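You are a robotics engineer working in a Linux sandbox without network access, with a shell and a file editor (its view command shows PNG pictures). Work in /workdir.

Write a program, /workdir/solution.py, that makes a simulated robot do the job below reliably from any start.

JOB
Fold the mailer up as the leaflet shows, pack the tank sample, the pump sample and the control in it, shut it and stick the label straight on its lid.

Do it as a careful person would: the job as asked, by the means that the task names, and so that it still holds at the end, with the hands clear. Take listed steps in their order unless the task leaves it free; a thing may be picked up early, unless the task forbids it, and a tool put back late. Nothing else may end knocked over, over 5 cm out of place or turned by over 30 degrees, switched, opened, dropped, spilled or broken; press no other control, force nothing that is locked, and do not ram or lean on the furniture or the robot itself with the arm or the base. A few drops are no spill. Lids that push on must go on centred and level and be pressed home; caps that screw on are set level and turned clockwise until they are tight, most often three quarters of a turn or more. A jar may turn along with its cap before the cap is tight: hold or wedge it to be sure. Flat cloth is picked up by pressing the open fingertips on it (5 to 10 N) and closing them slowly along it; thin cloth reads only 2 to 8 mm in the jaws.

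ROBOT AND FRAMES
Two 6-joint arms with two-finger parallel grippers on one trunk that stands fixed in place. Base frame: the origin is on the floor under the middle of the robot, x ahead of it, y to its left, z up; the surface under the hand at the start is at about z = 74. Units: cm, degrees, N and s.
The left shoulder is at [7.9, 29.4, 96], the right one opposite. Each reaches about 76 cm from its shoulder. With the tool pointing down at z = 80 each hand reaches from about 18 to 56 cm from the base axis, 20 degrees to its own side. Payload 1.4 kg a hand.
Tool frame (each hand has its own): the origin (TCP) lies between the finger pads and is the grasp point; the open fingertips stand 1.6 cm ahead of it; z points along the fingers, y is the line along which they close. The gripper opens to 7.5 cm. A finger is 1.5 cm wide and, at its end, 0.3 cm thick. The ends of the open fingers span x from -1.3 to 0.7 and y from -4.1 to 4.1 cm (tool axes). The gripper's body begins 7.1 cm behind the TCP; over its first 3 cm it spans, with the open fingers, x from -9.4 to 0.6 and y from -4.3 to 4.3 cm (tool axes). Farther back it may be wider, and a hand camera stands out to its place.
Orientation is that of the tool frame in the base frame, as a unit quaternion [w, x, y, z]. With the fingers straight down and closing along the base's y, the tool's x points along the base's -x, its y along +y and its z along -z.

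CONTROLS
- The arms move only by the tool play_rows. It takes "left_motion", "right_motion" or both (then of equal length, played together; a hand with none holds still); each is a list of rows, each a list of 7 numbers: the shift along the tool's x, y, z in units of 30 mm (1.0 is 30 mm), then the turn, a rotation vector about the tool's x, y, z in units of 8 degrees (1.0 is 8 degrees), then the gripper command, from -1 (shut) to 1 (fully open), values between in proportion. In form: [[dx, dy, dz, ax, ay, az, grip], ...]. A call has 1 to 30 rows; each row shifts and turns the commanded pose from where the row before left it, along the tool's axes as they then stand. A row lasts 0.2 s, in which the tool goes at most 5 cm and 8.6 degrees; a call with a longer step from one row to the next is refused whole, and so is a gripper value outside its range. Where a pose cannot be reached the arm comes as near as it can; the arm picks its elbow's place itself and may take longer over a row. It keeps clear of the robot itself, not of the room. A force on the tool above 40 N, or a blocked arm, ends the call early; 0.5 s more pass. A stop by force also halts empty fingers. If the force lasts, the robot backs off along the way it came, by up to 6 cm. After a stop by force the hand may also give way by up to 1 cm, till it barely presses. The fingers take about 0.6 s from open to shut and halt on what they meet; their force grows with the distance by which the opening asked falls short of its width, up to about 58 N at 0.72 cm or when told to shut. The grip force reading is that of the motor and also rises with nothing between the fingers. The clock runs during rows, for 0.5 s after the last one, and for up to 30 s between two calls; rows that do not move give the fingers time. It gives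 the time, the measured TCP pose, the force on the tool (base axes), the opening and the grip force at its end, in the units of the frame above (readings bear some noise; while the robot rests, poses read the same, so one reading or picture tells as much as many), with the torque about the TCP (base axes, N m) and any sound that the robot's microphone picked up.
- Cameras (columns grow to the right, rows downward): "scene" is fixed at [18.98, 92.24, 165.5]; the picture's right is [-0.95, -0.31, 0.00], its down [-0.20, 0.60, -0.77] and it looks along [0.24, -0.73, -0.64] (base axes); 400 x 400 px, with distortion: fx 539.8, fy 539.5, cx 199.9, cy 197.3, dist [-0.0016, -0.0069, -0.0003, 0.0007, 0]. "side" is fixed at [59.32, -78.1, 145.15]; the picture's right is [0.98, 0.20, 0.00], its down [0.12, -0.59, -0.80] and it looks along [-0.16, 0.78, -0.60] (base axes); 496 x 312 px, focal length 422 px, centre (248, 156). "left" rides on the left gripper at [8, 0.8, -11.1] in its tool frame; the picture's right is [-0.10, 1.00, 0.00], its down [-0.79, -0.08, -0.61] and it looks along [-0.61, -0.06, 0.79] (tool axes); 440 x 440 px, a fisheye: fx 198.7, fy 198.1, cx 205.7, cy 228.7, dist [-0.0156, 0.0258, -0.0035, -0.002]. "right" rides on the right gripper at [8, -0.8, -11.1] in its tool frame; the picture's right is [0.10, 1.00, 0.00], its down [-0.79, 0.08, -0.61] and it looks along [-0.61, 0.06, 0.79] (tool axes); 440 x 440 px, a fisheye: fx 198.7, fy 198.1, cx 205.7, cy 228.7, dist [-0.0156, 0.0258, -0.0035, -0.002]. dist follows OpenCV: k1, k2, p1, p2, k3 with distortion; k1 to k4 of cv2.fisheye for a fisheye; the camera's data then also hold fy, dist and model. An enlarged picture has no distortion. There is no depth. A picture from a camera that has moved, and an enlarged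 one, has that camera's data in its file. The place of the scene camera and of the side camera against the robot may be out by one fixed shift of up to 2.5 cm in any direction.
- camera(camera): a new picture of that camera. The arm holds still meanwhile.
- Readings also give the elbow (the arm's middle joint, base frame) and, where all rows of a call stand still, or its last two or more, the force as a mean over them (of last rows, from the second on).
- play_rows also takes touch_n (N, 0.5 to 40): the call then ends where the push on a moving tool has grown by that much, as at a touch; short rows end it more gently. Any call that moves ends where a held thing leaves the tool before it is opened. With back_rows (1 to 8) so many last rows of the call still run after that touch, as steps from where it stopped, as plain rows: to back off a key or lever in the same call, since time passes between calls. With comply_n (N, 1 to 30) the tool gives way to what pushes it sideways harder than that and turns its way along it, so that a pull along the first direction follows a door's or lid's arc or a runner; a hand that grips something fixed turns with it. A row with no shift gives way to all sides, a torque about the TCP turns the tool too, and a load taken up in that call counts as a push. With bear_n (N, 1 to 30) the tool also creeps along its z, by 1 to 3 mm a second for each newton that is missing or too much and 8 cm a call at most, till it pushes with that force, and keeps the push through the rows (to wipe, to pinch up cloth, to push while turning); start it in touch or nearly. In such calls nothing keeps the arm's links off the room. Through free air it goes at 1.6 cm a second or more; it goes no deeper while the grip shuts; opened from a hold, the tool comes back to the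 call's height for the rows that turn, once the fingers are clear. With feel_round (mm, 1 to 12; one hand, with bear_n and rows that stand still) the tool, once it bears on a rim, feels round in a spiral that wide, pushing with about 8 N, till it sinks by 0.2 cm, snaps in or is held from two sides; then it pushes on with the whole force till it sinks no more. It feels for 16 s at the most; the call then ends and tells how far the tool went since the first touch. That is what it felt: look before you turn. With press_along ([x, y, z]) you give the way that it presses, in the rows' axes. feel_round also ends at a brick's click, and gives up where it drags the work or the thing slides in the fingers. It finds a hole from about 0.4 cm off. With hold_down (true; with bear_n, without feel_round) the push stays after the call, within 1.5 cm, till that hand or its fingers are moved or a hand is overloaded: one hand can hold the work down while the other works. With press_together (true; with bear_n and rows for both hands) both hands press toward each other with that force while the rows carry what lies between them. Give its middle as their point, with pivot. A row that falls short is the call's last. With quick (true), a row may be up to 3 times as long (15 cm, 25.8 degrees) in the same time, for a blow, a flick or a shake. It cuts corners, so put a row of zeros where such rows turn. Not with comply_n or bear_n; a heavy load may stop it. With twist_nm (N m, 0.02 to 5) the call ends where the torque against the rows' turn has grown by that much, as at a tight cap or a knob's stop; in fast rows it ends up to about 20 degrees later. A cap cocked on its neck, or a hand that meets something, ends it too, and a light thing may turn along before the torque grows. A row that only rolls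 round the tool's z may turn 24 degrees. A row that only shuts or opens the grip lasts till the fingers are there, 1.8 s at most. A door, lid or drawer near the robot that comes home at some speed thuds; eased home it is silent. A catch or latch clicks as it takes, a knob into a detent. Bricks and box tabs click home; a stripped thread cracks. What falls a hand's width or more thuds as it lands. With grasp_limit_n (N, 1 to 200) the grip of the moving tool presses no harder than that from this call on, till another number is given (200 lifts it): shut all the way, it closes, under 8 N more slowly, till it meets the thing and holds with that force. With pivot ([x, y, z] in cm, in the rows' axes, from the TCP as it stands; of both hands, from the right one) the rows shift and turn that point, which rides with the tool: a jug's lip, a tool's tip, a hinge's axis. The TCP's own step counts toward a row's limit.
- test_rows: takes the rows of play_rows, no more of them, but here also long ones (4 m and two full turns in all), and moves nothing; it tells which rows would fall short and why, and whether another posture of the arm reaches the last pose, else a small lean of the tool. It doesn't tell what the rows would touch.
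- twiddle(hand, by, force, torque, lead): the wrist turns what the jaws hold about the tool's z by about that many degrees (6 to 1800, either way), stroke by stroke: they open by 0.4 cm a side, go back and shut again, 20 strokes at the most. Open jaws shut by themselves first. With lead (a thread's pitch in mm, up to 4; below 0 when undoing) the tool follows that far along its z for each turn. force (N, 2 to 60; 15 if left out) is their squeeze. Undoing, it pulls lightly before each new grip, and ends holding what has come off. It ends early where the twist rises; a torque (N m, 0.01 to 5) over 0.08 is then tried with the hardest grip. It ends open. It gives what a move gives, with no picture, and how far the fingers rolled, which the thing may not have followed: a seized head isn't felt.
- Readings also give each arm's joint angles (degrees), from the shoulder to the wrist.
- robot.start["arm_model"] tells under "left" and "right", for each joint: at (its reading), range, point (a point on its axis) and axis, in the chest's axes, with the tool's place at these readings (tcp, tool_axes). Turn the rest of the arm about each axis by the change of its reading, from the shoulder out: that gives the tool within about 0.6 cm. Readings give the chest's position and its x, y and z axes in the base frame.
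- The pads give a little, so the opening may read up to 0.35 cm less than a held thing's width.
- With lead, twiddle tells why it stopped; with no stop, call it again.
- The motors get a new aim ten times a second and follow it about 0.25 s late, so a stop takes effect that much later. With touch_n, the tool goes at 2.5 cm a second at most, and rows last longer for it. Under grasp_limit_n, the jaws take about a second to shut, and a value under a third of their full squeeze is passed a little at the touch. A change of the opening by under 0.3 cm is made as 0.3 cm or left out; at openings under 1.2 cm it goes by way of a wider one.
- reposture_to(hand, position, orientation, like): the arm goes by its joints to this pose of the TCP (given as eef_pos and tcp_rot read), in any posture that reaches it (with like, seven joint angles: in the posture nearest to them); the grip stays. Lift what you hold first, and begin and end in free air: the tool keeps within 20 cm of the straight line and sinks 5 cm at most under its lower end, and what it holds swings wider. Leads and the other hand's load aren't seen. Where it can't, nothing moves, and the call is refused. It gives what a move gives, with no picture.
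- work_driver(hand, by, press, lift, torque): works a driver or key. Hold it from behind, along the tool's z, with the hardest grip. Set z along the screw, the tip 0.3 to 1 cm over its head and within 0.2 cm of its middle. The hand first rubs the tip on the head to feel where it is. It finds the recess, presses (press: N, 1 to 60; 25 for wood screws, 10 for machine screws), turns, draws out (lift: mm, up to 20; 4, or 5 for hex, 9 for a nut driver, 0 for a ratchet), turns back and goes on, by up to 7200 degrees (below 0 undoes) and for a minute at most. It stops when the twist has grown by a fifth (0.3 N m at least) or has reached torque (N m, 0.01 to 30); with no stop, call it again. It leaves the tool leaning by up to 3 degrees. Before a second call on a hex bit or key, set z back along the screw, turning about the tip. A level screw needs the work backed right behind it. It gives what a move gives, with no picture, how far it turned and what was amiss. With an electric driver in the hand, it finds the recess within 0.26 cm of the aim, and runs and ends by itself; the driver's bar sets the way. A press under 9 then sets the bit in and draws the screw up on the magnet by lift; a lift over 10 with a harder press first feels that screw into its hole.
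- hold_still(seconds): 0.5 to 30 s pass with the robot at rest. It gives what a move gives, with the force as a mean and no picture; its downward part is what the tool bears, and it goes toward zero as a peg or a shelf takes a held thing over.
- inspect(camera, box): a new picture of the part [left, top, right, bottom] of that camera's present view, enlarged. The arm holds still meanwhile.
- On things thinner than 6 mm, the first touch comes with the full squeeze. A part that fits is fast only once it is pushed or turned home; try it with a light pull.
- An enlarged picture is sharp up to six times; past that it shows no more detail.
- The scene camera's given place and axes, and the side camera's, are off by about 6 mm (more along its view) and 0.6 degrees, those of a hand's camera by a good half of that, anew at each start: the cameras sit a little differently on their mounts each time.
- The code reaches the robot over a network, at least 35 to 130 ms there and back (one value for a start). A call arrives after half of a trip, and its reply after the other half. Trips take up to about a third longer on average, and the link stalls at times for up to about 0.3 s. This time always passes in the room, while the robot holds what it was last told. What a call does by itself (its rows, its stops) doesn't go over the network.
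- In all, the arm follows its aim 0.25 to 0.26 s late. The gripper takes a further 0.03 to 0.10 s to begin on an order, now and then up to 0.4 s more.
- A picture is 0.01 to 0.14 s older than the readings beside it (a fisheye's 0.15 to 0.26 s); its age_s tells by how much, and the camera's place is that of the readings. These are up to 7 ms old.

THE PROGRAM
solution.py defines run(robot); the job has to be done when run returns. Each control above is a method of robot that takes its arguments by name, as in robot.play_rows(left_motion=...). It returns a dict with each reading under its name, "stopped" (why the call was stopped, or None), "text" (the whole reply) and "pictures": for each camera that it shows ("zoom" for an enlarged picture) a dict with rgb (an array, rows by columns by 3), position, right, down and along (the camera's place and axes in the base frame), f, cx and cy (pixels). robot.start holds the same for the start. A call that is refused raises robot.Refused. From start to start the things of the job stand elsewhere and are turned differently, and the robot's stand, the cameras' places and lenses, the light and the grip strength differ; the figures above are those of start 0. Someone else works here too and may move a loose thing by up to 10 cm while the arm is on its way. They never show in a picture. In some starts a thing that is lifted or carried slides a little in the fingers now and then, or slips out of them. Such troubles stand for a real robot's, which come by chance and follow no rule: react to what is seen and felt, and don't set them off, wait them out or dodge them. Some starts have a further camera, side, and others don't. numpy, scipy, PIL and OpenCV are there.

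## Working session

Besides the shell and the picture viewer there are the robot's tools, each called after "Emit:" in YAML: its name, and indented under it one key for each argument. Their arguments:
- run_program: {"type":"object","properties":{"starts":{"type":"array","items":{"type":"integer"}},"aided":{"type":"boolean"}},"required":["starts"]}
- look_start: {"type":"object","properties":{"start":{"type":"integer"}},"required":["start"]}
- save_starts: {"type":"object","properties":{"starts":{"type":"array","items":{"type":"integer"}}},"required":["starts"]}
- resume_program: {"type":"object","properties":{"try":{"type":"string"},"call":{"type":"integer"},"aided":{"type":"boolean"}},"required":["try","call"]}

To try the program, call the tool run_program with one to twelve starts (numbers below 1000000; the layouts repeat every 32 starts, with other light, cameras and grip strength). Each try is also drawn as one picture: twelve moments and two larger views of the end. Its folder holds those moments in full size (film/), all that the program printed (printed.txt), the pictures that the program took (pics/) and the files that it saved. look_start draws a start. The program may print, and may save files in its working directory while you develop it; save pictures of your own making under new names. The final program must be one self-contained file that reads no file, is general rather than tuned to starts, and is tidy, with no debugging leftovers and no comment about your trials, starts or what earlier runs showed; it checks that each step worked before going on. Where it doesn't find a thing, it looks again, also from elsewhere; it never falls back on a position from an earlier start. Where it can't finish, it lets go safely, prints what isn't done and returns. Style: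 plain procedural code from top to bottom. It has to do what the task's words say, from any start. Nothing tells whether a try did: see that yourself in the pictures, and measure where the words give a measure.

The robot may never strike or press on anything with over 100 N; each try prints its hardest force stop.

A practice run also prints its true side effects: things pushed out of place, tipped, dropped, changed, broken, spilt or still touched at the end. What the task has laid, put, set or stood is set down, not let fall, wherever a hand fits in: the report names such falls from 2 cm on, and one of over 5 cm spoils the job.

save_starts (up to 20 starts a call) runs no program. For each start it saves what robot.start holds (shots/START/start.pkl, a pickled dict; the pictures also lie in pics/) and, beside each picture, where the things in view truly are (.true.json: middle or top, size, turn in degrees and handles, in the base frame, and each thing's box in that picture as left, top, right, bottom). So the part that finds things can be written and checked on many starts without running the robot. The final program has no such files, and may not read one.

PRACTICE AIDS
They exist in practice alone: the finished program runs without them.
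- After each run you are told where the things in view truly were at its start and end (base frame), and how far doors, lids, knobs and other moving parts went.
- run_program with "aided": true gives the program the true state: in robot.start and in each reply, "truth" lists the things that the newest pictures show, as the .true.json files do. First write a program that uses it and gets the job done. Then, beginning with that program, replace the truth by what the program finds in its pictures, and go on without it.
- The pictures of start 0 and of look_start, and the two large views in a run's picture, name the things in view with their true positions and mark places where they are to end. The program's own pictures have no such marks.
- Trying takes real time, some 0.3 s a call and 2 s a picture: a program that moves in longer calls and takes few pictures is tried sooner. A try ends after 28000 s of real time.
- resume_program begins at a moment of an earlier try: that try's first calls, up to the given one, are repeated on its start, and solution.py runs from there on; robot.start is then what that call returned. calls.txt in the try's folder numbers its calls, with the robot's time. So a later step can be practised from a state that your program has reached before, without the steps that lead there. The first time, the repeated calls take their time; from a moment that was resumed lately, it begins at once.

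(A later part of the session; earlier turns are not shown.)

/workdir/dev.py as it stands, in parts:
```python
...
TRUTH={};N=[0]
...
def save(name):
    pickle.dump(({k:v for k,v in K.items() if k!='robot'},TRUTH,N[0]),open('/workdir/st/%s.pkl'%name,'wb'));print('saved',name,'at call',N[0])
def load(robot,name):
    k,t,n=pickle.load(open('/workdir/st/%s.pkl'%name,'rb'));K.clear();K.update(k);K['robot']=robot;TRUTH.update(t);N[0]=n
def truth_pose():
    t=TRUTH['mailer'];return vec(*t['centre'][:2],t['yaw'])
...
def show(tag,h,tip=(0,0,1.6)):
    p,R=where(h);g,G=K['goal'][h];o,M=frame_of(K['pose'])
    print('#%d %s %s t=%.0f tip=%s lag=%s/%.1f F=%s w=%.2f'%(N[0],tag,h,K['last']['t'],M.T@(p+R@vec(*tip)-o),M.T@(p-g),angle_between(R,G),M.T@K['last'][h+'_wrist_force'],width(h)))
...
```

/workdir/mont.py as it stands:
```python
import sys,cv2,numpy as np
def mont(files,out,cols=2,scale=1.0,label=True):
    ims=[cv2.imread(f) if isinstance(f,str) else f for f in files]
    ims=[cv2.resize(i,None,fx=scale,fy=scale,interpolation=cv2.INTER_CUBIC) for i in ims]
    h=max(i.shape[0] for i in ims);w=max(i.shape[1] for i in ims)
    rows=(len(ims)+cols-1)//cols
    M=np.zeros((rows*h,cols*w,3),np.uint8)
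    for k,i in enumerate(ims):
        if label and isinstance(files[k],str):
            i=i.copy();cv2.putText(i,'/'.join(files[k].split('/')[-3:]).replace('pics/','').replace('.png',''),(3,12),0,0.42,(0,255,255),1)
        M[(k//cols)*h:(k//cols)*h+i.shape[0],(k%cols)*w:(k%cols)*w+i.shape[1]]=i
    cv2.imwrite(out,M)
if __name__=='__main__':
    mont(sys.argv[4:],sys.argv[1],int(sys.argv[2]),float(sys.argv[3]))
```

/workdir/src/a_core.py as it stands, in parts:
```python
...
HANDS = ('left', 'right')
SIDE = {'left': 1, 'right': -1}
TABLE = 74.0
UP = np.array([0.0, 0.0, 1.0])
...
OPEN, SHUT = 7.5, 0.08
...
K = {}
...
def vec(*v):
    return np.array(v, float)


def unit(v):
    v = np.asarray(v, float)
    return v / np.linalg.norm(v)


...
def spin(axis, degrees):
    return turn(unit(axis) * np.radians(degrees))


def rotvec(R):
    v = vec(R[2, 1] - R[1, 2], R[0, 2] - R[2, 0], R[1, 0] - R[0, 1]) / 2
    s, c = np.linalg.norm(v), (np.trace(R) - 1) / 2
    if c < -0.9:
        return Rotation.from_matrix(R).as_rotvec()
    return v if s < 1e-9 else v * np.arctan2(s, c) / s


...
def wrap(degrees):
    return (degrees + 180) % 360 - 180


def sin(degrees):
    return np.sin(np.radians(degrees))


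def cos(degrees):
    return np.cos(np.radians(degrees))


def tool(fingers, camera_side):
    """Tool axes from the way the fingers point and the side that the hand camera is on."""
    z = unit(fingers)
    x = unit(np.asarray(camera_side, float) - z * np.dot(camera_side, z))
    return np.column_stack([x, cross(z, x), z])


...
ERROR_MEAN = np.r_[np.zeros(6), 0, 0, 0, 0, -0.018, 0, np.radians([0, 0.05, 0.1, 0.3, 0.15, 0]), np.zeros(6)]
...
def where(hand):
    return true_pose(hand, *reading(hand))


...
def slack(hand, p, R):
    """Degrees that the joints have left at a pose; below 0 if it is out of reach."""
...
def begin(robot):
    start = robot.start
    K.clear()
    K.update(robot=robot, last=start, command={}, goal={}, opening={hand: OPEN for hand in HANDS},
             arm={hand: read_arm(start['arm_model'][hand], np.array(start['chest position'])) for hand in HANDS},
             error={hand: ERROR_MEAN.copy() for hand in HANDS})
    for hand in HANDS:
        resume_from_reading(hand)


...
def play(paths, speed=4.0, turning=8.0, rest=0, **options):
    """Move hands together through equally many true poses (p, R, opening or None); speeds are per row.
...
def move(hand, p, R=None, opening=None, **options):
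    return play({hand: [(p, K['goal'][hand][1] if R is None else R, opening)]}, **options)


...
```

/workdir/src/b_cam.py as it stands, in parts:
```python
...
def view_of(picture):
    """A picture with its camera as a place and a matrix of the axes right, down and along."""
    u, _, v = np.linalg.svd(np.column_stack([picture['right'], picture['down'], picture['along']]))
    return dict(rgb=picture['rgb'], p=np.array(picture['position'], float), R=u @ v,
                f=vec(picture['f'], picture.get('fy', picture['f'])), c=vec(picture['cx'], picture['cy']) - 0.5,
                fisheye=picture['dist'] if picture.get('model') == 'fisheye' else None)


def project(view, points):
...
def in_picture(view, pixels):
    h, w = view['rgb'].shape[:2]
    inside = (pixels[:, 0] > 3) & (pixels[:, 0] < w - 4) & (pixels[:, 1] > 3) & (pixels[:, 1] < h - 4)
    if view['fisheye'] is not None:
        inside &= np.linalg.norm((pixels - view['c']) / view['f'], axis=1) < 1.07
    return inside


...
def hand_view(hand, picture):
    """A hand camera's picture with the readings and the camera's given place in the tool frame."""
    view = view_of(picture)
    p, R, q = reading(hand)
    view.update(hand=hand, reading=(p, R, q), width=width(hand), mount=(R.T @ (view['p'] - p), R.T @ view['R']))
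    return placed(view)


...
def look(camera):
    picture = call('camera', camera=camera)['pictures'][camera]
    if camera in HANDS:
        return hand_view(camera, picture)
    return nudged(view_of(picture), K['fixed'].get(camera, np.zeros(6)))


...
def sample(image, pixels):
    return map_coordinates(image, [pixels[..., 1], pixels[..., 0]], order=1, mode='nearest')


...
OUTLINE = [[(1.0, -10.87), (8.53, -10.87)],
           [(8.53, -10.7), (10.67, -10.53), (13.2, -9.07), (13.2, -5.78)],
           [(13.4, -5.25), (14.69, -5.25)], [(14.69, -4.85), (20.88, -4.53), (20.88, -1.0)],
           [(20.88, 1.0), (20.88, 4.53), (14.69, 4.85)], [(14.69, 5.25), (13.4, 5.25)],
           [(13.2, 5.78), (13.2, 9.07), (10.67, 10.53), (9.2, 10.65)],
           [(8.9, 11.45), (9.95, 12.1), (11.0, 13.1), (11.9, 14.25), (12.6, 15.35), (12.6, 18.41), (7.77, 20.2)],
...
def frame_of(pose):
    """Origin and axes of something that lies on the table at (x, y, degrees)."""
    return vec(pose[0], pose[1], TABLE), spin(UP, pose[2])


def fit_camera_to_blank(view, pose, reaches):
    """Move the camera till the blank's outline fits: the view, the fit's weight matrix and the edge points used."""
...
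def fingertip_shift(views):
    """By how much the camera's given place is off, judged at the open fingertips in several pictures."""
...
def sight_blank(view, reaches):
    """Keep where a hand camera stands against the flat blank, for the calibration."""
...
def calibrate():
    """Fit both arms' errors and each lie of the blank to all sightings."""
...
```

```bash
cd /workdir && cat src/b_cam.py && cat dev.py && cat pics.sh && cat solution.py | head -80
```

```text
# ---------------------------------------------------------------- cameras

def view_of(picture):
    """A picture with its camera as a place and a matrix of the axes right, down and along."""
    u, _, v = np.linalg.svd(np.column_stack([picture['right'], picture['down'], picture['along']]))
    return dict(rgb=picture['rgb'], p=np.array(picture['position'], float), R=u @ v,
                f=vec(picture['f'], picture.get('fy', picture['f'])), c=vec(picture['cx'], picture['cy']) - 0.5,
                fisheye=picture['dist'] if picture.get('model') == 'fisheye' else None)


def project(view, points):
    X = (np.atleast_2d(points) - view['p']) @ view['R']
    if view['fisheye'] is None:
        return X[:, :2] / np.maximum(X[:, 2:], 1e-3) * view['f'] + view['c']
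    k = view['fisheye']
    r = np.hypot(X[:, 0], X[:, 1]) + 1e-9
    t = np.minimum(np.arctan2(r, X[:, 2]), 1.45)
    s = t * t
    return X[:, :2] * (t * (1 + s * (k[0] + s * (k[1] + s * (k[2] + s * k[3])))) / r)[:, None] * view['f'] + view['c']


def rays(view, pixels):
    m = (np.atleast_2d(pixels) - view['c']) / view['f']
    r = np.linalg.norm(m, axis=1) + 1e-9
    t = np.arctan(r)
    if view['fisheye'] is not None:
        k, t = view['fisheye'], r
        for _ in range(5):
            s = np.minimum(t * t, 2.1)
            t = r / (1 + s * (k[0] + s * (k[1] + s * (k[2] + s * k[3]))))
    return np.column_stack([m * (np.sin(t) / r)[:, None], np.cos(t)]) @ view['R'].T


def on_level(view, pixels, z):
    d = rays(view, pixels)
    return view['p'] + d * ((z - view['p'][2]) / np.minimum(d[:, 2], -1e-3))[:, None]


def in_picture(view, pixels):
    h, w = view['rgb'].shape[:2]
    inside = (pixels[:, 0] > 3) & (pixels[:, 0] < w - 4) & (pixels[:, 1] > 3) & (pixels[:, 1] < h - 4)
    if view['fisheye'] is not None:
        inside &= np.linalg.norm((pixels - view['c']) / view['f'], axis=1) < 1.07
    return inside


def nudged(view, x):
    """The view with its camera shifted by x[:3] and turned by x[3:]."""
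    return dict(view, p=view['p'] + x[:3], R=turn(x[3:]) @ view['R'])


def hand_view(hand, picture):
    """A hand camera's picture with the readings and the camera's given place in the tool frame."""
    view = view_of(picture)
    p, R, q = reading(hand)
    view.update(hand=hand, reading=(p, R, q), width=width(hand), mount=(R.T @ (view['p'] - p), R.T @ view['R']))
    return placed(view)


def placed(view, error=None):
    """A hand camera's view, put where the calibration says that the camera is."""
    e = K['error'][view['hand']] if error is None else error
    p, R = true_pose(view['hand'], *view['reading'], e)
    return dict(view, p=p + R @ (view['mount'][0] + e[18:21]), R=R @ turn(e[21:24]) @ view['mount'][1], tool=(p, R))


def look(camera):
    picture = call('camera', camera=camera)['pictures'][camera]
    if camera in HANDS:
        return hand_view(camera, picture)
    return nudged(view_of(picture), K['fixed'].get(camera, np.zeros(6)))


def blueness(rgb):
    f = rgb.astype(np.float32)
    return cv2.GaussianBlur(f[..., 2] - f[..., 0], (0, 0), 0.6)


def sample(image, pixels):
    return map_coordinates(image, [pixels[..., 1], pixels[..., 0]], order=1, mode='nearest')


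def find_steps(image, pixels, normals, reach):
    """The strongest fall of the image along each normal: its place, its height and the value before it."""
    s = np.arange(-reach - 3, reach + 3.01, 0.5)
    profile = sample(image, pixels[:, None] + s[None, :, None] * normals[:, None])
    fall, s = (profile[:, :-4] - profile[:, 4:])[:, 4:-4], s[6:-6]
    k = np.clip(np.argmax(fall * (1 - 0.3 * (s / reach) ** 2), 1), 1, len(s) - 2)
    i = np.arange(len(pixels))
    a, b, c = fall[i, k - 1], fall[i, k], fall[i, k + 1]
    offset = s[k] + 0.25 * np.clip((a - c) / np.minimum(a - 2 * b + c, -1e-3), -1, 1)
    return pixels + offset[:, None] * normals, b, profile[i, k + 1]


def picture_normals(view, points, tangents, outward):
    """Pixels of edge points and the edges' normals in the picture, toward the side of `outward`."""
    u = project(view, points)
    t = project(view, points + 0.05 * tangents) - u
    n = np.column_stack([t[:, 1], -t[:, 0]]) / (np.linalg.norm(t, axis=1)[:, None] + 1e-9)
    return u, n * np.where(((project(view, points + 0.05 * outward) - u) * n).sum(1) < 0, -1, 1)[:, None]


# ---------------------------------------------------------------- the flat blank and calibration

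# Half of the blank's outline, in runs, in the mailer's frame: x across, y toward the lid.
OUTLINE = [[(1.0, -10.87), (8.53, -10.87)],
           [(8.53, -10.7), (10.67, -10.53), (13.2, -9.07), (13.2, -5.78)],
           [(13.4, -5.25), (14.69, -5.25)], [(14.69, -4.85), (20.88, -4.53), (20.88, -1.0)],
           [(20.88, 1.0), (20.88, 4.53), (14.69, 4.85)], [(14.69, 5.25), (13.4, 5.25)],
           [(13.2, 5.78), (13.2, 9.07), (10.67, 10.53), (9.2, 10.65)],
           [(8.9, 11.45), (9.95, 12.1), (11.0, 13.1), (11.9, 14.25), (12.6, 15.35), (12.6, 18.41), (7.77, 20.2)],
           [(7.27, 20.9), (7.27, 23.7), (7.1, 24.55), (6.62, 25.28), (5.9, 25.76), (5.07, 25.93), (0.0, 25.93)]]
CARD = 0.3


def blank_edges():
    points, normals = [], []
    for run_ in OUTLINE:
        for a, b in zip(np.array(run_[:-1]), np.array(run_[1:])):
            length = np.linalg.norm(b - a)
            d, count = (b - a) / length, max(1, int((length - 0.4) / 0.5))
            for f in (np.arange(count) + 0.5) / count:
                p = a + d * (0.2 + f * (length - 0.4))
                points += [(s * p[0], p[1], CARD) for s in (1, -1)]
                normals += [(s * d[1], -d[0], 0) for s in (1, -1)]
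    return np.array(points), np.array(normals)


def frame_of(pose):
    """Origin and axes of something that lies on the table at (x, y, degrees)."""
    return vec(pose[0], pose[1], TABLE), spin(UP, pose[2])


def fit_camera_to_blank(view, pose, reaches):
    """Move the camera till the blank's outline fits: the view, the fit's weight matrix and the edge points used."""
    origin, axes = frame_of(pose)
    points, normals = blank_edges()
    points, normals = origin + points @ axes.T, normals @ axes.T
    blue, bright = blueness(view['rgb']), view['rgb'].max(2).astype(np.float32)
    x = np.zeros(6)
    for reach in reaches:
        u, n = picture_normals(nudged(view, x), points, np.cross(normals, UP), normals)
        found, fall, before = find_steps(blue, u, n, reach)
        good = (fall > np.maximum(10, 0.3 * before)) & (before > 15) & in_picture(view, found)
        good &= sample(bright, found + 3 * n) > 0.5 * sample(bright, found - 2.5 * n)
        fit = least_squares(lambda x: np.r_[((project(nudged(view, x), points[good]) - found[good]) * n[good]).sum(1),
                                            x[:3] / 4, x[3:] / 0.2], x, loss='cauchy', f_scale=max(0.4, reach / 5))
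        x = fit.x
    count = int((np.abs(fit.fun[:-6]) < 0.7).sum())
    return nudged(view, x), fit.jac.T @ fit.jac / 0.6 ** 2, count if count > 0.8 * good.sum() else 0


# A finger's outline as its own camera sees it, from the pad's plane outward.
FINGER = np.array([[0.7, 2.6, -5.6], [0.62, 0.73, -1.25], [0.62, 0.2, 1.55], [0.62, 0, 1.6], [-0.55, 0, 1.6], [-2.9, 0, -1.2]])
FINGER_BIAS = vec(0, 0, 0)


def fingertip_shift(views):
    """By how much the camera's given place is off, judged at the open fingertips in several pictures."""
    points, tangents, outward = [], [], []
    for a, b, parts, side in ((0, 1, np.linspace(0.3, 0.9, 8), 1), (1, 2, np.linspace(0.15, 0.85, 8), 1),
                              (3, 4, np.linspace(0.35, 0.75, 3), -1), (4, 5, np.linspace(0.15, 0.9, 8), -1)):
        for f in parts:
            for s in (1, -1):
                points.append((FINGER[a] + (FINGER[b] - FINGER[a]) * f + vec(0, views[0]['width'] / 2, 0)) * (1, s, 1))
                tangents.append(unit(FINGER[b] - FINGER[a]) * (1, s, 1))
                outward.append(vec(0, s * side, 0))
    points, tangents, outward = np.array(points), np.array(tangents), np.array(outward)
    view = dict(views[0], p=views[0]['mount'][0], R=views[0]['mount'][1])
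    dark = -cv2.GaussianBlur(np.mean([v['rgb'].max(2) for v in views], 0).astype(np.float32), (0, 0), 0.6)
    x = np.zeros(6)
    for reach in (9, 6, 3, 2):
        u, n = picture_normals(nudged(view, x), points, tangents, outward)
        found, fall, _ = find_steps(dark, u, n, reach)
        good = fall > 10
        fit = least_squares(lambda x: np.r_[((project(nudged(view, x), points[good]) - found[good]) * n[good]).sum(1),
                                            x[:3] * 0.7, x[3:] * 50], x, loss='cauchy', f_scale=max(0.4, reach / 4))
        x = fit.x
    if (np.abs(fit.fun[:-6]) < 0.6).sum() < 0.6 * len(points):
        return None
    return x[:3] + cross(x[3:], vec(0, 0, 1.6) - view['p']) - FINGER_BIAS


def sight_blank(view, reaches):
    """Keep where a hand camera stands against the flat blank, for the calibration."""
    fitted, weight, count = fit_camera_to_blank(view, K['pose'], reaches)
    if count < 70:
        return False
    origin, axes = frame_of(K['pose'])
    spread = np.linalg.inv(weight) + np.diag([0.08 ** 2] * 3 + [0.0025 ** 2] * 3)
    K['sights'].append(dict(view=dict(view, rgb=None), p=axes.T @ (fitted['p'] - origin), R=axes.T @ fitted['R'],
                            weight=np.linalg.cholesky(np.linalg.inv(spread)).T, lie=K['lie']))
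    return True


def calibrate():
    """Fit both arms' errors and each lie of the blank to all sightings."""
    lies = sorted({s['lie'] for s in K['sights']})
    K['lies'][K['lie']] = K['pose']
    x = np.r_[np.concatenate([(K['error'][hand] - ERROR_MEAN) / ERROR_SPREAD for hand in HANDS]),
              np.concatenate([K['lies'][lie] for lie in lies])]

    def sight_misfit(x, sight):
        k, j = 24 * HANDS.index(sight['view']['hand']), 48 + 3 * lies.index(sight['lie'])
        view = placed(sight['view'], ERROR_MEAN + ERROR_SPREAD * x[k:k + 24])
        origin, axes = frame_of(x[j:j + 3])
        return sight['weight'] @ np.r_[origin + axes @ sight['p'] - view['p'], rotvec(axes @ sight['R'] @ view['R'].T)]

    for _ in range(3):
        rows, values = [np.eye(48, len(x))], [x[:48]]
        for k, hand in enumerate(HANDS):
            if K['tips'].get(hand) is not None:
                lever = vec(0, 0, 1.6) - K['mount'][hand]
                row = np.zeros((3, len(x)))
                row[:, 24 * k + 18:24 * k + 24] = np.hstack([np.eye(3), np.cross(np.eye(3), lever).T]) * ERROR_SPREAD[18:]
                rows.append(row / 0.06)
                values.append((row @ x - K['tips'][hand]) / 0.06)
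        for sight in K['sights']:
            k, j = 24 * HANDS.index(sight['view']['hand']), 48 + 3 * lies.index(sight['lie'])
            value, row = sight_misfit(x, sight), np.zeros((6, len(x)))
            for i in [*range(k, k + 24), *range(j, j + 3)]:
                row[:, i] = (sight_misfit(x + 1e-3 * np.eye(1, len(x), i)[0], sight) - value) / 1e-3
            sight['misfit'] = np.linalg.norm(value)
            trust = 1.0 if len(K['sights']) < 5 else min(1, (5 / max(sight['misfit'], 1e-6)) ** 0.5)
            rows.append(row * trust)
            values.append(value * trust)
        x = x - np.linalg.lstsq(np.vstack(rows), np.concatenate(values), rcond=None)[0]
    for k, hand in enumerate(HANDS):
        K['error'][hand] = ERROR_MEAN + ERROR_SPREAD * x[24 * k:24 * k + 24]
        K['goal'][hand] = true_pose(hand, *K['command'][hand])
    for k, lie in enumerate(lies):
        K['lies'][lie] = x[48 + 3 * k:51 + 3 * k]
    K['pose'] = K['lies'][K['lie']]
# development helpers: loads the src files into this namespace
import glob,pickle,time,json,os
for _f in sorted(glob.glob('/workdir/src/*.py')): exec(compile(open(_f).read(),_f,'exec'))
np.set_printoptions(precision=2,suppress=True,linewidth=180)
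TRUTH={};N=[0]
_call=call
def call(name,**a):
    r=_call(name,**a);N[0]+=1
    for t in r.get('truth',[]) or []: TRUTH[t['name']]=dict(t,n=N[0]) if ('pictures' in r and r['pictures']) or t['name'] not in TRUTH else dict(t,n=TRUTH[t['name']]['n'])
    if 'text' in r and name not in('camera','inspect'):
        ex=[l for l in r['text'].split('\n') if not (l.split(':')[0] in ('t','chest position','chest axes') or l.startswith(('left_','right_')) or 'joints allow' in l)]
        if ex: print('   !',N[0],' | '.join(ex)[:260])
    return r
def save(name):
    pickle.dump(({k:v for k,v in K.items() if k!='robot'},TRUTH,N[0]),open('/workdir/st/%s.pkl'%name,'wb'));print('saved',name,'at call',N[0])
def load(robot,name):
    k,t,n=pickle.load(open('/workdir/st/%s.pkl'%name,'rb'));K.clear();K.update(k);K['robot']=robot;TRUTH.update(t);N[0]=n
def truth_pose():
    t=TRUTH['mailer'];return vec(*t['centre'][:2],t['yaw'])
def angles():
    t=TRUTH['mailer'];last=max(x['n'] for x in TRUTH.values())
    print('   T#%d'%N[0],t['centre'],t['yaw'],t['tilt'],' '.join('%s%s=%.0f'%('' if x['n']==last else '~',x['name'][7:].replace('right ','R').replace('left ','L').replace(' wall','').replace(' ',''),x['now']) for x in TRUTH.values() if 'now' in x and abs(x['now'])>0.9))
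def show(tag,h,tip=(0,0,1.6)):
    p,R=where(h);g,G=K['goal'][h];o,M=frame_of(K['pose'])
    print('#%d %s %s t=%.0f tip=%s lag=%s/%.1f F=%s w=%.2f'%(N[0],tag,h,K['last']['t'],M.T@(p+R@vec(*tip)-o),M.T@(p-g),angle_between(R,G),M.T@K['last'][h+'_wrist_force'],width(h)))
def loadpic(f):
    f=f.replace('.png','').replace('.json',''); c=json.load(open(f+'.json'))
    c['rgb']=cv2.imread(f+'.png')[:,:,::-1].copy(); return c
def zoom(c,P,size):
    k=K['fixviews'][c]; u=project(k,np.asarray(P,float))[0]; s=size/2*k['f'][0]/np.linalg.norm(P-k['p']);H,W=k['rgb'].shape[:2]
    return call('inspect',camera=c,box=[int(max(0,u[0]-s)),int(max(0,u[1]-s)),int(min(W,u[0]+s)),int(min(H,u[1]+s))])['pictures']['zoom']
#!/bin/bash
# usage: pics.sh cols scale [pattern] [rundir]
d=${4:-$(ls -d runs/* | tail -1)}
python3 mont.py v/a.png $1 $2 $(ls $d/pics/*.png | grep -v 000_ | grep -E "${3:-.}")
import sys; sys.path.insert(0,'/workdir')
from kin import *
def run(robot):
    init(robot); FIX.update({c:robot.start['pictures'][c] for c in ('scene','side')})
    p,R=S.cmd['left']
    p=np.array([42,30,86.])
    go('left',p,R,1,rest=1)
    for g in (1,-0.98):
        go('left',p,R,g,rest=4); show('g','left')
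        cam('left'); note(robot.inspect(camera='left',box=[130,170,290,330]))
    note(robot.inspect(camera='left',box=[170,175,245,250]))
    # seen square on by the scene camera
    k=FIX['scene']; p=np.array([38,38,96.]); v=unit(p-k['position'])
    for y,z,g in ((v,-k['right'],-0.98),(k['down'],-k['right'],-0.98),(k['down'],-k['right'],1)):
        z=unit(z-v*(z@v)); R=frame(z,y)
        for RR in (R,R@rot([0,0,1],180)):
            for pp in (p,p+[10,0,0],p+[15,0,0]):
                q,e,m=ik('left',pp,RR); print(e,m)
    z=unit(np.cross(k['down'],v)); z*=np.sign(z[0]); p=np.array([52,38,96.]); v=unit(p-k['position']); z=unit(z-v*(z@v))
    for y,g in ((v,-0.98),(np.cross(v,z),-0.98),(np.cross(v,z),1)):
        c=[(ik('left',p,frame(z,s*y)),s) for s in (1,-1)]; c.sort(key=lambda a:a[0][1]-0.001*a[0][2].min()); R=frame(z,c[0][1]*y)
        go('left',p,R,g,rest=3); show('g','left'); zoom('scene',p+R@[-3,0,-5],17); zoom('scene',p,7)
        pickle.dump(meas('left'),open('m%d.pkl'%S.n,'wb'))
```

View /workdir/start0/pics/000_scene.png

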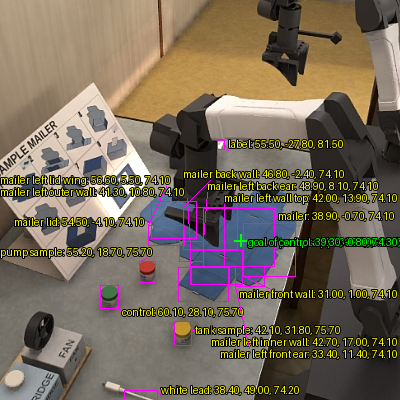

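```bash
cd /workdir && ls runs v st && cat runs/011_start5/printed.txt | head -30; ls runs/011_start5; python3 - <<'E'
import pickle,json
for s in range(32):
    t=json.load(open(f'shots/{s}/pics/000_scene.true.json'))
    t=t if isinstance(t,list) else t.get('things',t)
    d={x['name']:x for x in t}
    g=lambda n:(' '.join('%5.1f'%v for v in d[n].get('centre',d[n].get('top'))[:2]) if n in d else '     -     ')
    print(s,g('mailer'),'%5.0f'%d['mailer']['yaw'],'|',g('tank sample'),'|',g('pump sample'),'|',g('control'),'|',g('label'),'%5.0f'%d['label']['yaw'] if 'label' in d else '')
E
```

```text
runs:
003_start4
004_start0
005_start0
006_start0
007_start0
008_start0
009_start0
010_start4
011_start5
011_start7
012_start0

st:

v:
a.png
b.png
cal2.pkl
flat.npy
cal.pkl
calls.txt
film
film.png
pics
printed.txt
solution.py
0  38.9  -0.7  -102 |  42.1  31.8 |  55.2  18.7 |  60.1  28.1 |  55.5 -27.8   -85
1  50.8  -9.8    74 |  50.9  18.1 |  48.7  26.4 |  58.1  19.2 |  55.6 -37.4   -83
2  37.7  -2.3  -110 |  53.2  17.0 |  63.0  26.7 |  51.3  31.8 |  49.5 -28.3  -109
3  51.6  11.6   130 |  64.9  35.5 |  66.1  22.7 |  60.0  28.9 |  56.7 -26.3  -109
4  48.0  -4.9  -124 |  43.8  19.0 |  65.1  29.9 |  54.7  17.8 |  61.9 -31.1   -90
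5  35.8  17.1  -102 |  57.0  31.7 |  53.2  43.5 |  50.4  32.3 |  56.3 -17.3   -91
6  40.6   0.7  -109 |  51.2  33.7 |  72.1  21.6 |  38.3  25.3 |  53.0 -24.7   -93
7  37.3   1.8  -120 |  33.3  22.5 |  46.0  29.9 |  53.8  23.5 |  51.4 -35.1   -54
8  48.1  -8.4   123 |  59.7  16.3 |  60.9   5.4 |  39.8  19.8 |  58.6 -42.9   -63
9  44.3   2.7  -104 |  34.1  21.5 |  33.8  37.8 |  44.3  29.1 |  43.0 -27.8   -58
10  35.7  -7.1  -107 |  33.3  16.2 |  48.4  17.1 |  40.2  19.1 |  53.4 -41.6   -89
11  44.0  -2.6   -81 |  68.1  35.1 |  50.9  20.4 |  62.7  18.6 |  63.8 -25.4   -85
12  43.2   3.9  -119 |  53.4  36.7 |  57.9  16.2 |  48.7  30.4 |  57.9 -33.4   -64
13  47.1  -5.6  -121 |  70.3  22.2 |  47.4  22.3 |  55.3  30.2 |  59.3 -32.0   -95
14  51.2   4.2   103 |  65.4  19.6 |  49.3  33.0 |  36.1  22.5 |  38.0 -27.8   -77
15  45.7   1.9   137 |  70.3  19.6 |  58.8  23.3 |  49.0  36.2 |  43.2 -32.4   -83
16  44.0  -3.1  -113 |  42.6  34.5 |  39.8  27.3 |  39.2  19.2 |  58.3 -25.5  -108
17  33.0  -4.3   -74 |  55.6  18.6 |  44.8  33.8 |  59.1  12.4 |  32.8 -33.6   -91
18  38.6   3.6   -80 |  37.8  40.4 |  56.9  30.1 |  26.8  34.5 |  49.8 -20.7  -106
19  41.7  11.8   -86 |  40.4  40.3 |  62.9  40.2 |  68.8  27.5 |  43.5 -22.2  -102
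20  47.4   6.3   -83 |  39.8  32.2 |  55.7  32.3 |  71.1  26.2 |  68.2 -29.1   -77
21  48.2   7.9   140 |  47.3  39.2 |  63.9  26.1 |  37.2  34.9 |  40.7 -23.8   -76
22  32.1   0.4  -104 |  42.9  39.8 |  60.7  34.8 |  53.4  31.9 |  46.9 -24.4   -87
23  38.3  16.0   -86 |  40.0  43.7 |  51.2  35.7 |  62.2  35.6 |  44.0 -20.6   -87
24  37.2   8.5   -88 |  55.7  29.7 |  49.2  33.8 |  42.7  42.5 |  51.9 -17.9  -122
25  37.0  -4.3   -31 |  48.5  33.8 |  41.5  27.1 |  29.0  16.2 |  44.5 -27.4  -123
26  47.8   8.7  -168 |  47.5  24.6 |  55.1  28.9 |  65.4  23.1 |  47.7 -32.6   -70
27  44.8  -5.5   -36 |  53.3  24.6 |  35.6  17.8 |  27.4  28.3 |  33.6 -24.3  -105
28  36.2   2.5   -56 |  27.9  26.7 |  45.9  35.8 |  53.3  38.5 |  42.7 -27.6   -81
29  39.6  -6.9   -90 |  58.1  24.5 |  47.1  17.0 |  58.3   9.7 |  48.1 -35.8   -74
30  47.2   8.8   -73 |  47.7  34.0 |  66.3  39.3 |  71.2  28.2 |  61.9 -17.0   -85
31  46.7  11.0   -82 |  50.8  34.6 |  44.9  41.2 |  57.1  46.4 |  62.7 -10.9  -101
```

```bash
cd /workdir && python3 mont.py v/a.png 4 1 shots/0/pics/000_scene.png shots/0/pics/000_side.png shots/0/pics/000_left.png shots/0/pics/000_right.png shots/29/pics/000_scene.png shots/29/pics/000_side.png shots/29/pics/000_left.png shots/29/pics/000_right.png; cat runs/011_start5/solution.py; cat shots/0/pics/000_scene.true.json | head -c 3500
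```

```text
import sys; sys.path.insert(0,'/workdir')
from kin import *
def run(robot):
    init(robot)
    o,M=mailer(); rng=np.random.default_rng(1); data=[]
    park={h:(np.array([24,s*42,98.]),frame([0,0,-1],[0,1,0]),1) for h,s in (('left',1),('right',-1))}
    play({h:[park[h]] for h in HANDS})
    for h,s in (('left',1),('right',-1)):
        k=0;q=joints(h)
        while k<22:
            p=o+[rng.uniform(-8,8),rng.uniform(-12,12),rng.uniform(8,16)]
            z=unit([rng.uniform(-.3,.8),-s*rng.uniform(-.3,.9),-1]); a=rng.uniform(-1.6,1.6)
            R=frame(z,[np.sin(a),np.cos(a),0])
            if (p+R@[8,0,-11.1])[2]<83: continue
            q2,e,m=ik(h,p,R,q)
            if e>0.05 or m.min()<10 or m[2]<20: continue
            q=q2;k+=1
            go(h,p,R,[1,0,-0.98][k%3],rest=1)
            c=cam(h); data.append((h,{k:v for k,v in S.last.items() if k!='pictures'},c))
        go(h,*park[h])
    pickle.dump((S.model,o,M,data),open('cal.pkl','wb'))
{"time_s": 0.0, "things": [{"name": "mailer", "centre": [38.9, -0.7, 74.1], "size": [17.6, 10.3, 0.3], "yaw": -102.0, "tilt": 0, "foot_top_z": [74.0, 74.3], "box": [203, 208, 274, 266]}, {"name": "tank sample", "centre": [42.1, 31.8, 75.7], "size": [3.6, 3.6, 3.4], "yaw": -121.0, "tilt": 0, "foot_top_z": [74.0, 77.4], "box": [174, 321, 191, 345]}, {"name": "mailer inside", "top": [39.3, -0.8, 74.3], "size": [13.2, 7.6], "yaw": -102.0}, {"name": "pump sample", "centre": [55.2, 18.7, 75.7], "size": [3.6, 3.6, 3.4], "yaw": -37.0, "tilt": 0, "foot_top_z": [74.0, 77.4], "box": [139, 261, 155, 282]}, {"name": "control", "centre": [60.1, 28.1, 75.7], "size": [3.6, 3.6, 3.4], "yaw": -14.0, "tilt": 0, "foot_top_z": [74.0, 77.4], "box": [100, 285, 118, 308]}, {"name": "label", "centre": [55.5, -27.8, 81.5], "size": [6.0, 8.0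, 0.0], "yaw": -85.0, "tilt": 0, "foot_top_z": [81.5, 81.6], "box": [217, 140, 224, 149]}, {"name": "mailer left inner wall", "centre": [42.7, 17.0, 74.1], "handles": [[43.1, 19.0, 74.1]], "moves": "turns", "axis": [0.98, -0.21, 0.0], "pivot": [42.1, 14.2, 74.1], "now": -0.0, "shut_open": [90.0, 0.0], "box": [178, 267, 228, 301]}, {"name": "mailer left wall top", "centre": [42.0, 13.9, 74.1], "moves": "turns", "axis": [0.98, -0.21, 0.0], "pivot": [41.9, 13.6, 74.1], "now": -0.0, "shut_open": [90.0, 0.0], "box": [191, 266, 229, 284]}, {"name": "mailer left front ear", "centre": [33.4, 11.4, 74.1], "handles": [[34.1, 13.0, 74.1]], "moves": "turns", "axis": [0.98, -0.21, 0.0], "pivot": [32.7, 9.3, 74.1], "now": -0.0, "shut_open": [90.0, 0.0], "box": [235, 266, 264, 286]}, {"name": "mailer left outer wall", "centre": [41.3, 10.8, 74.1], "moves": "turns", "axis": [0.98, -0.21, 0.0], "pivot": [40.7, 7.9, 74.1], "now": -0.0, "shut_open": [90.0, 0.0], "box": [190, 250, 242, 284]}, {"name": "mailer left back ear", "centre": [48.9, 8.1, 74.1], "handles": [[48.8, 9.9, 74.1]], "moves": "turns", "axis": [0.98, -0.21, 0.0], "pivot": [48.6, 5.9, 74.1], "now": 0.0, "shut_open": [90.0, 0.0], "box": [179, 241, 203, 261]}, {"name": "mailer front wall", "centre": [31.0, 1.0, 74.1], "moves": "turns", "axis": [0.21, 0.98, 0.0], "pivot": [33.8, 0.4, 74.1], "now": 0.0, "shut_open": [90.0, 0.0], "box": [243, 223, 295, 276]}, {"name": "mailer left lid wing", "centre": [56.6, 5.5, 74.1], "handles": [[58.0, 7.3, 74.1]], "moves": "turns", "axis": [0.98, -0.21, 0.0], "pivot": [55.9, 3.5, 74.1], "now": 0.0, "shut_open": [90.0, 0.0], "box": [148, 225, 184, 245]}, {"name": "mailer back wall", "centre": [46.8, -2.4, 74.1], "moves": "turns", "axis": [-0.21, -0.98, 0.0], "pivot": [43.9, -1.8, 74.1], "now":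 -0.0, "shut_open": [90.0, 0.0], "box": [183, 207, 237, 249]}, {"name": "mailer lid", "centre": [54.5, -4.1, 74.1], "moves": "turns", "axis": [-0.21, -0.98, 0.0], "pivot": [49.6, -3.0, 74.1], "now": -0.0, "shut_open": [90.0, 0.0], "box": [151, 201, 196, 238]}, {"name": "white lead", "centre": [38.4, 49.0, 74.2], "corners": [[30.2, 50.8, 74.2], [30.2, 47.1, 74.2], [48.3, 46.8, 74.6], [48.3, 51.2, 74.6]], "top_z": 74.6, "box": [124, 390, 157, 401]}]}
```

View /workdir/v/a.png

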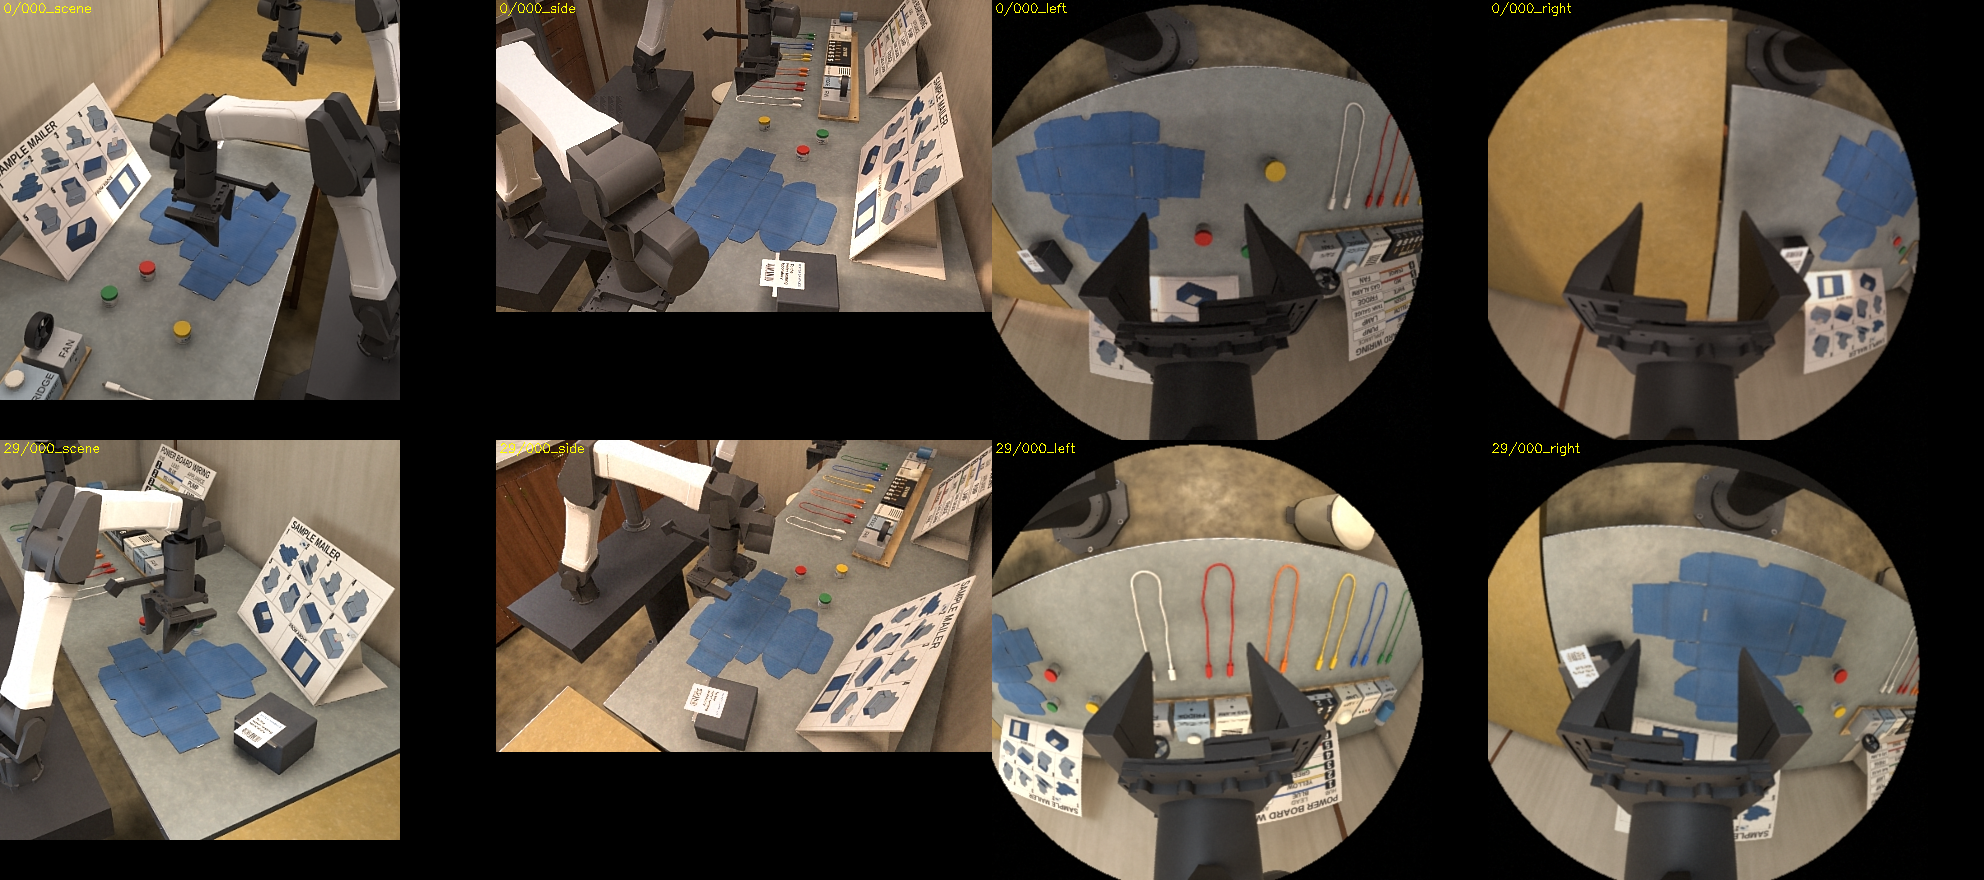

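```bash
cd /workdir && sed -i 's/FINGER_BIAS = vec(0, 0, 0)/FINGER_BIAS = vec(0, 0.07, 0.13)/' src/b_cam.py && python3 - <<'E'
import re
s=open('src/a_core.py').read()
s=s.replace("""             error={hand: ERROR_MEAN.copy() for hand in HANDS})
""","""             error={hand: ERROR_MEAN.copy() for hand in HANDS},
             pose=None, lie=0, lies={}, sights=[], tips={}, mount={}, fixed={})
""")
open('src/a_core.py','w').write(s)
E
cat > src/c_survey.py <<'E'


# ---------------------------------------------------------------- finding the blank

def blue_score(rgb):
    """1 where a picture shows blue card, -1 where it shows something else, 0 where it is too dark to tell."""
    f = cv2.GaussianBlur(rgb.astype(np.float32), (0, 0), 0.8)
    tint = (f[..., 2] - f[..., 0]) / (f[..., 2] + f[..., 0] + 20)
    score = np.clip((tint - 0.13) / 0.06, -1, 1)
    return np.where((score < 0) & (f.max(2) < 55), 0, score).astype(np.float32)


def table_map(view, image, z=TABLE):
    """An image of a view laid onto a level plane: rows along x from 0, columns along y from -60, 0.5 cm apart."""
    x, y = np.mgrid[0:100:0.5, -60:70:0.5]
    points = np.column_stack([x.ravel(), y.ravel(), np.full(x.size, z)])
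    u = project(view, points)
    seen = in_picture(view, u) & ((points - view['p']) @ view['R'][:, 2] > 0)
    return (sample(image, u) * seen).reshape(x.shape).astype(np.float32)


def search_blank(views, yaws):
    """The pose at which the blank's shape fits the blue in the views best, and the share of it that they show."""
    blue = np.clip(sum(table_map(view, blue_score(view['rgb'])) for view in views), -1, 1)
    half = np.array([p for run_ in OUTLINE for p in run_])
    outline = np.vstack([half, half[::-1] * (-1, 1)])
    best = (-np.inf, None)
    for yaw in yaws:
        shape = np.zeros((121, 121), np.float32)
        cv2.fillPoly(shape, [np.int32(np.round((outline @ spin(UP, yaw)[:2, :2].T * 2 + 60)[:, ::-1]))], 1)
        scores = cv2.filter2D(blue, -1, 2 * shape - cv2.dilate(shape, np.ones((9, 9))), borderType=cv2.BORDER_CONSTANT)
        i, j = np.unravel_index(np.argmax(scores), scores.shape)
        if scores[i, j] / shape.sum() > best[0]:
            best = scores[i, j] / shape.sum(), vec(i / 2, j / 2 - 60, wrap(yaw))
    return best[1], best[0]


def aimed_at_blank(view):
    """The view moved over the table till the blank shows where it is taken to lie."""
    seen, _ = search_blank([view], K['pose'][2] + np.arange(-12, 13, 3))
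    (a, A), (b, B) = frame_of(seen), frame_of(K['pose'])
    return dict(view, p=b + B @ A.T @ (view['p'] - a), R=B @ A.T @ view['R'])


def within_reach(hand, p, R, room=6):
    """The place nearest to p, toward the hand's shoulder, at which the tool can stand like this."""
    toward = unit(vec(14, 30 * SIDE[hand], p[2]) - p)
    return next((p + toward * d for d in range(0, 30, 2) if slack(hand, p + toward * d, R) > room), None)


def parking(hand):
    return vec(26, 40 * SIDE[hand], 98), tool(-UP, (-1, 0.3 * SIDE[hand], 0)), OPEN


def survey(hand):
    """Look at the flat blank from several sides, to learn where the hand truly is."""
    side, views = SIDE[hand], []
    for ahead, inward, azimuth, height in ((0.1, 0.1, 170, 17), (0.7, 0.1, 180, 12), (0.5, 0.7, 130, 12), (0, 0.9, 90, 12),
                                           (0, 0.1, 95, 13), (0.3, 0.4, 215, 12)):
        R = tool((ahead, -side * inward, -1), (cos(azimuth), side * sin(azimuth), 0))
        origin, axes = frame_of(K['pose'])
        p = within_reach(hand, origin + 3 * axes[:, 1] + vec(-3, 3 * side, height), R)
        if p is None or not move(hand, p, R, OPEN, rest=1):
            continue
        views.append(look(hand))
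        K['mount'][hand] = views[0]['mount'][0]
        if sight_blank(aimed_at_blank(views[-1]), (16, 10, 6, 3, 2)):
            calibrate()
    K['tips'][hand] = fingertip_shift(views)
    calibrate()
E
cat > t_find.py <<'E'
from dev import *
for s in range(32):
    st=pickle.load(open(f'shots/{s}/start.pkl','rb'))
    class R_: start=st
    begin(R_)
    t=[x for x in json.load(open(f'shots/{s}/pics/000_scene.true.json'))['things'] if x['name']=='mailer'][0]
    T=vec(*t['centre'][:2],t['yaw'])
    V={c:(hand_view(c,p) if c in HANDS else view_of(p)) for c,p in st['pictures'].items()}
    out=[]
    t0=time.time()
    for cs in (['scene'],['scene','left','right']):
        p,sc=search_blank([V[c] for c in cs],np.arange(0,360,4))
        d=p-T;d[2]=wrap(d[2]);out.append('%s %.2f'%(d,sc))
    print(s,*out,'%.1fs'%(time.time()-t0))
E
python3 t_find.py
```

```text
0 [ 1.1 -1.3 -2. ] 0.93 [ 0.1 -0.3  2. ] 1.03 0.5s
1 [-0.8 -2.2 -2. ] 0.92 [-0.3 -1.7 -2. ] 1.06 0.5s
2 [-0.7 -2.2  2. ] 1.22 [ 0.3  0.3 -2. ] 1.25 0.5s
3 [-0.6 -2.1  2. ] 1.17 [-0.6 -1.1  2. ] 1.16 0.5s
4 [-0.5  1.4  0. ] 1.13 [1.  1.4 0. ] 1.20 0.5s
5 [-0.3 -0.6 -2. ] 1.15 [ 0.2 -2.1 -2. ] 1.00 0.5s
6 [0.9 1.3 1. ] 1.25 [0.9 1.3 1. ] 1.24 0.5s
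7 [-1.3  0.7  0. ] 1.20 [-1.8  0.7  0. ] 1.15 0.4s
8 [-0.6 -1.1  1. ] 1.23 [-1.1 -1.1  1. ] 1.17 0.5s
9 [-0.3  0.3  0. ] 1.17 [ 0.2 -0.2  0. ] 1.21 0.5s
10 [-0.2 -1.4 -1. ] 1.10 [-0.2  0.1 -1. ] 1.21 0.5s
11 [0.5 1.6 1. ] 0.67 [ 0.  -1.4 -3. ] 1.12 0.5s
12 [-1.2 -1.9 -1. ] 1.22 [ 0.3 -0.4 -1. ] 1.19 0.5s
13 [ 1.4 -0.9  1. ] 1.27 [ 1.9 -0.9  1. ] 1.25 0.5s
14 [0.3 0.8 1. ] 1.23 [ 0.3 -1.2 -3. ] 1.20 0.5s
15 [ 0.3 -1.4 -1. ] 1.24 [-0.2 -0.9 -1. ] 1.22 0.5s
16 [-1.5 -1.4  1. ] 1.11 [0.5 0.6 1. ] 1.18 0.5s
17 [-0.5 -1.2  2. ] 1.13 [ 0.  -0.2  2. ] 1.20 0.5s
18 [-1.6 -1.6  0. ] 1.25 [-1.6 -0.1  0. ] 1.21 0.5s
19 [-2.2  2.2  2. ] 0.95 [-0.7 -0.3 -2. ] 1.08 0.5s
20 [ 0.1  0.2 -1. ] 1.22 [ 0.1 -0.3 -1. ] 1.21 0.4s
21 [-0.2  0.1  0. ] 1.20 [-0.2 -0.4  0. ] 1.27 0.5s
22 [-0.6 -1.4  0. ] 1.13 [ 0.4  0.1 -4. ] 1.12 0.5s
23 [-1.3 -0.5  2. ] 1.05 [-1.3 -0.5 -2. ] 1.15 0.5s
24 [-1.2 -0.5  0. ] 1.20 [0.3 0.5 0. ] 1.11 0.5s
25 [-1.5  1.8 -1. ] 1.18 [-1.   1.8 -1. ] 1.16 0.5s
26 [-0.8 -0.2  0. ] 1.17 [-1.3 -0.7  0. ] 1.18 0.5s
27 [-0.8  3.5  0. ] 0.94 [-2.3 -0.5  0. ] 1.08 0.5s
28 [ 0.8 -1.5  0. ] 1.18 [ 0.3 -1.5  0. ] 1.26 0.5s
29 [-0.6 -1.6  2. ] 1.11 [-0.1 -2.1  2. ] 1.05 0.4s
30 [-0.2 -0.8  1. ] 1.18 [-0.7 -1.3  1. ] 1.15 0.5s
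31 [-0.7 -2.5  2. ] 1.18 [-0.7 -2.   2. ] 1.03 0.4s
```

```bash
cd /workdir && cat > solution.py <<'E'
import sys; sys.path.insert(0,'/workdir')
from dev import *
def run(robot):
    begin(robot)
    for t in robot.start['truth']: TRUTH[t['name']]=dict(t,n=0)
    V={c:(hand_view(c,p) if c in HANDS else view_of(p)) for c,p in robot.start['pictures'].items()}
    K['fixviews']={c:dict(V[c]) for c in V if c not in HANDS}
    K['pose'],sc=search_blank(V.values(),np.arange(0,360,4)); print(K['pose'],sc,truth_pose())
    play({h:[parking(h)] for h in HANDS})
    for h in HANDS:
        survey(h); show('sv',h)
        play({h:[parking(h)]})
        print(K['pose'],truth_pose(),np.array([s['misfit'] for s in K['sights']]),K['tips'][h],np.degrees(K['error'][h][:6]),K['error'][h][6:9])
    for c in K['fixviews']:
        v=look(c); f,w,n=fit_camera_to_blank(aimed_at_blank(v),K['pose'],(6,3,2)); print(c,n,f['p']-v['p'],np.degrees(rotvec(f['R']@v['R'].T)))
        K['fixviews'][c]=f
    save('cal%d'%round(truth_pose()[0]*10))
E
echo
```

```text
(no output)
```

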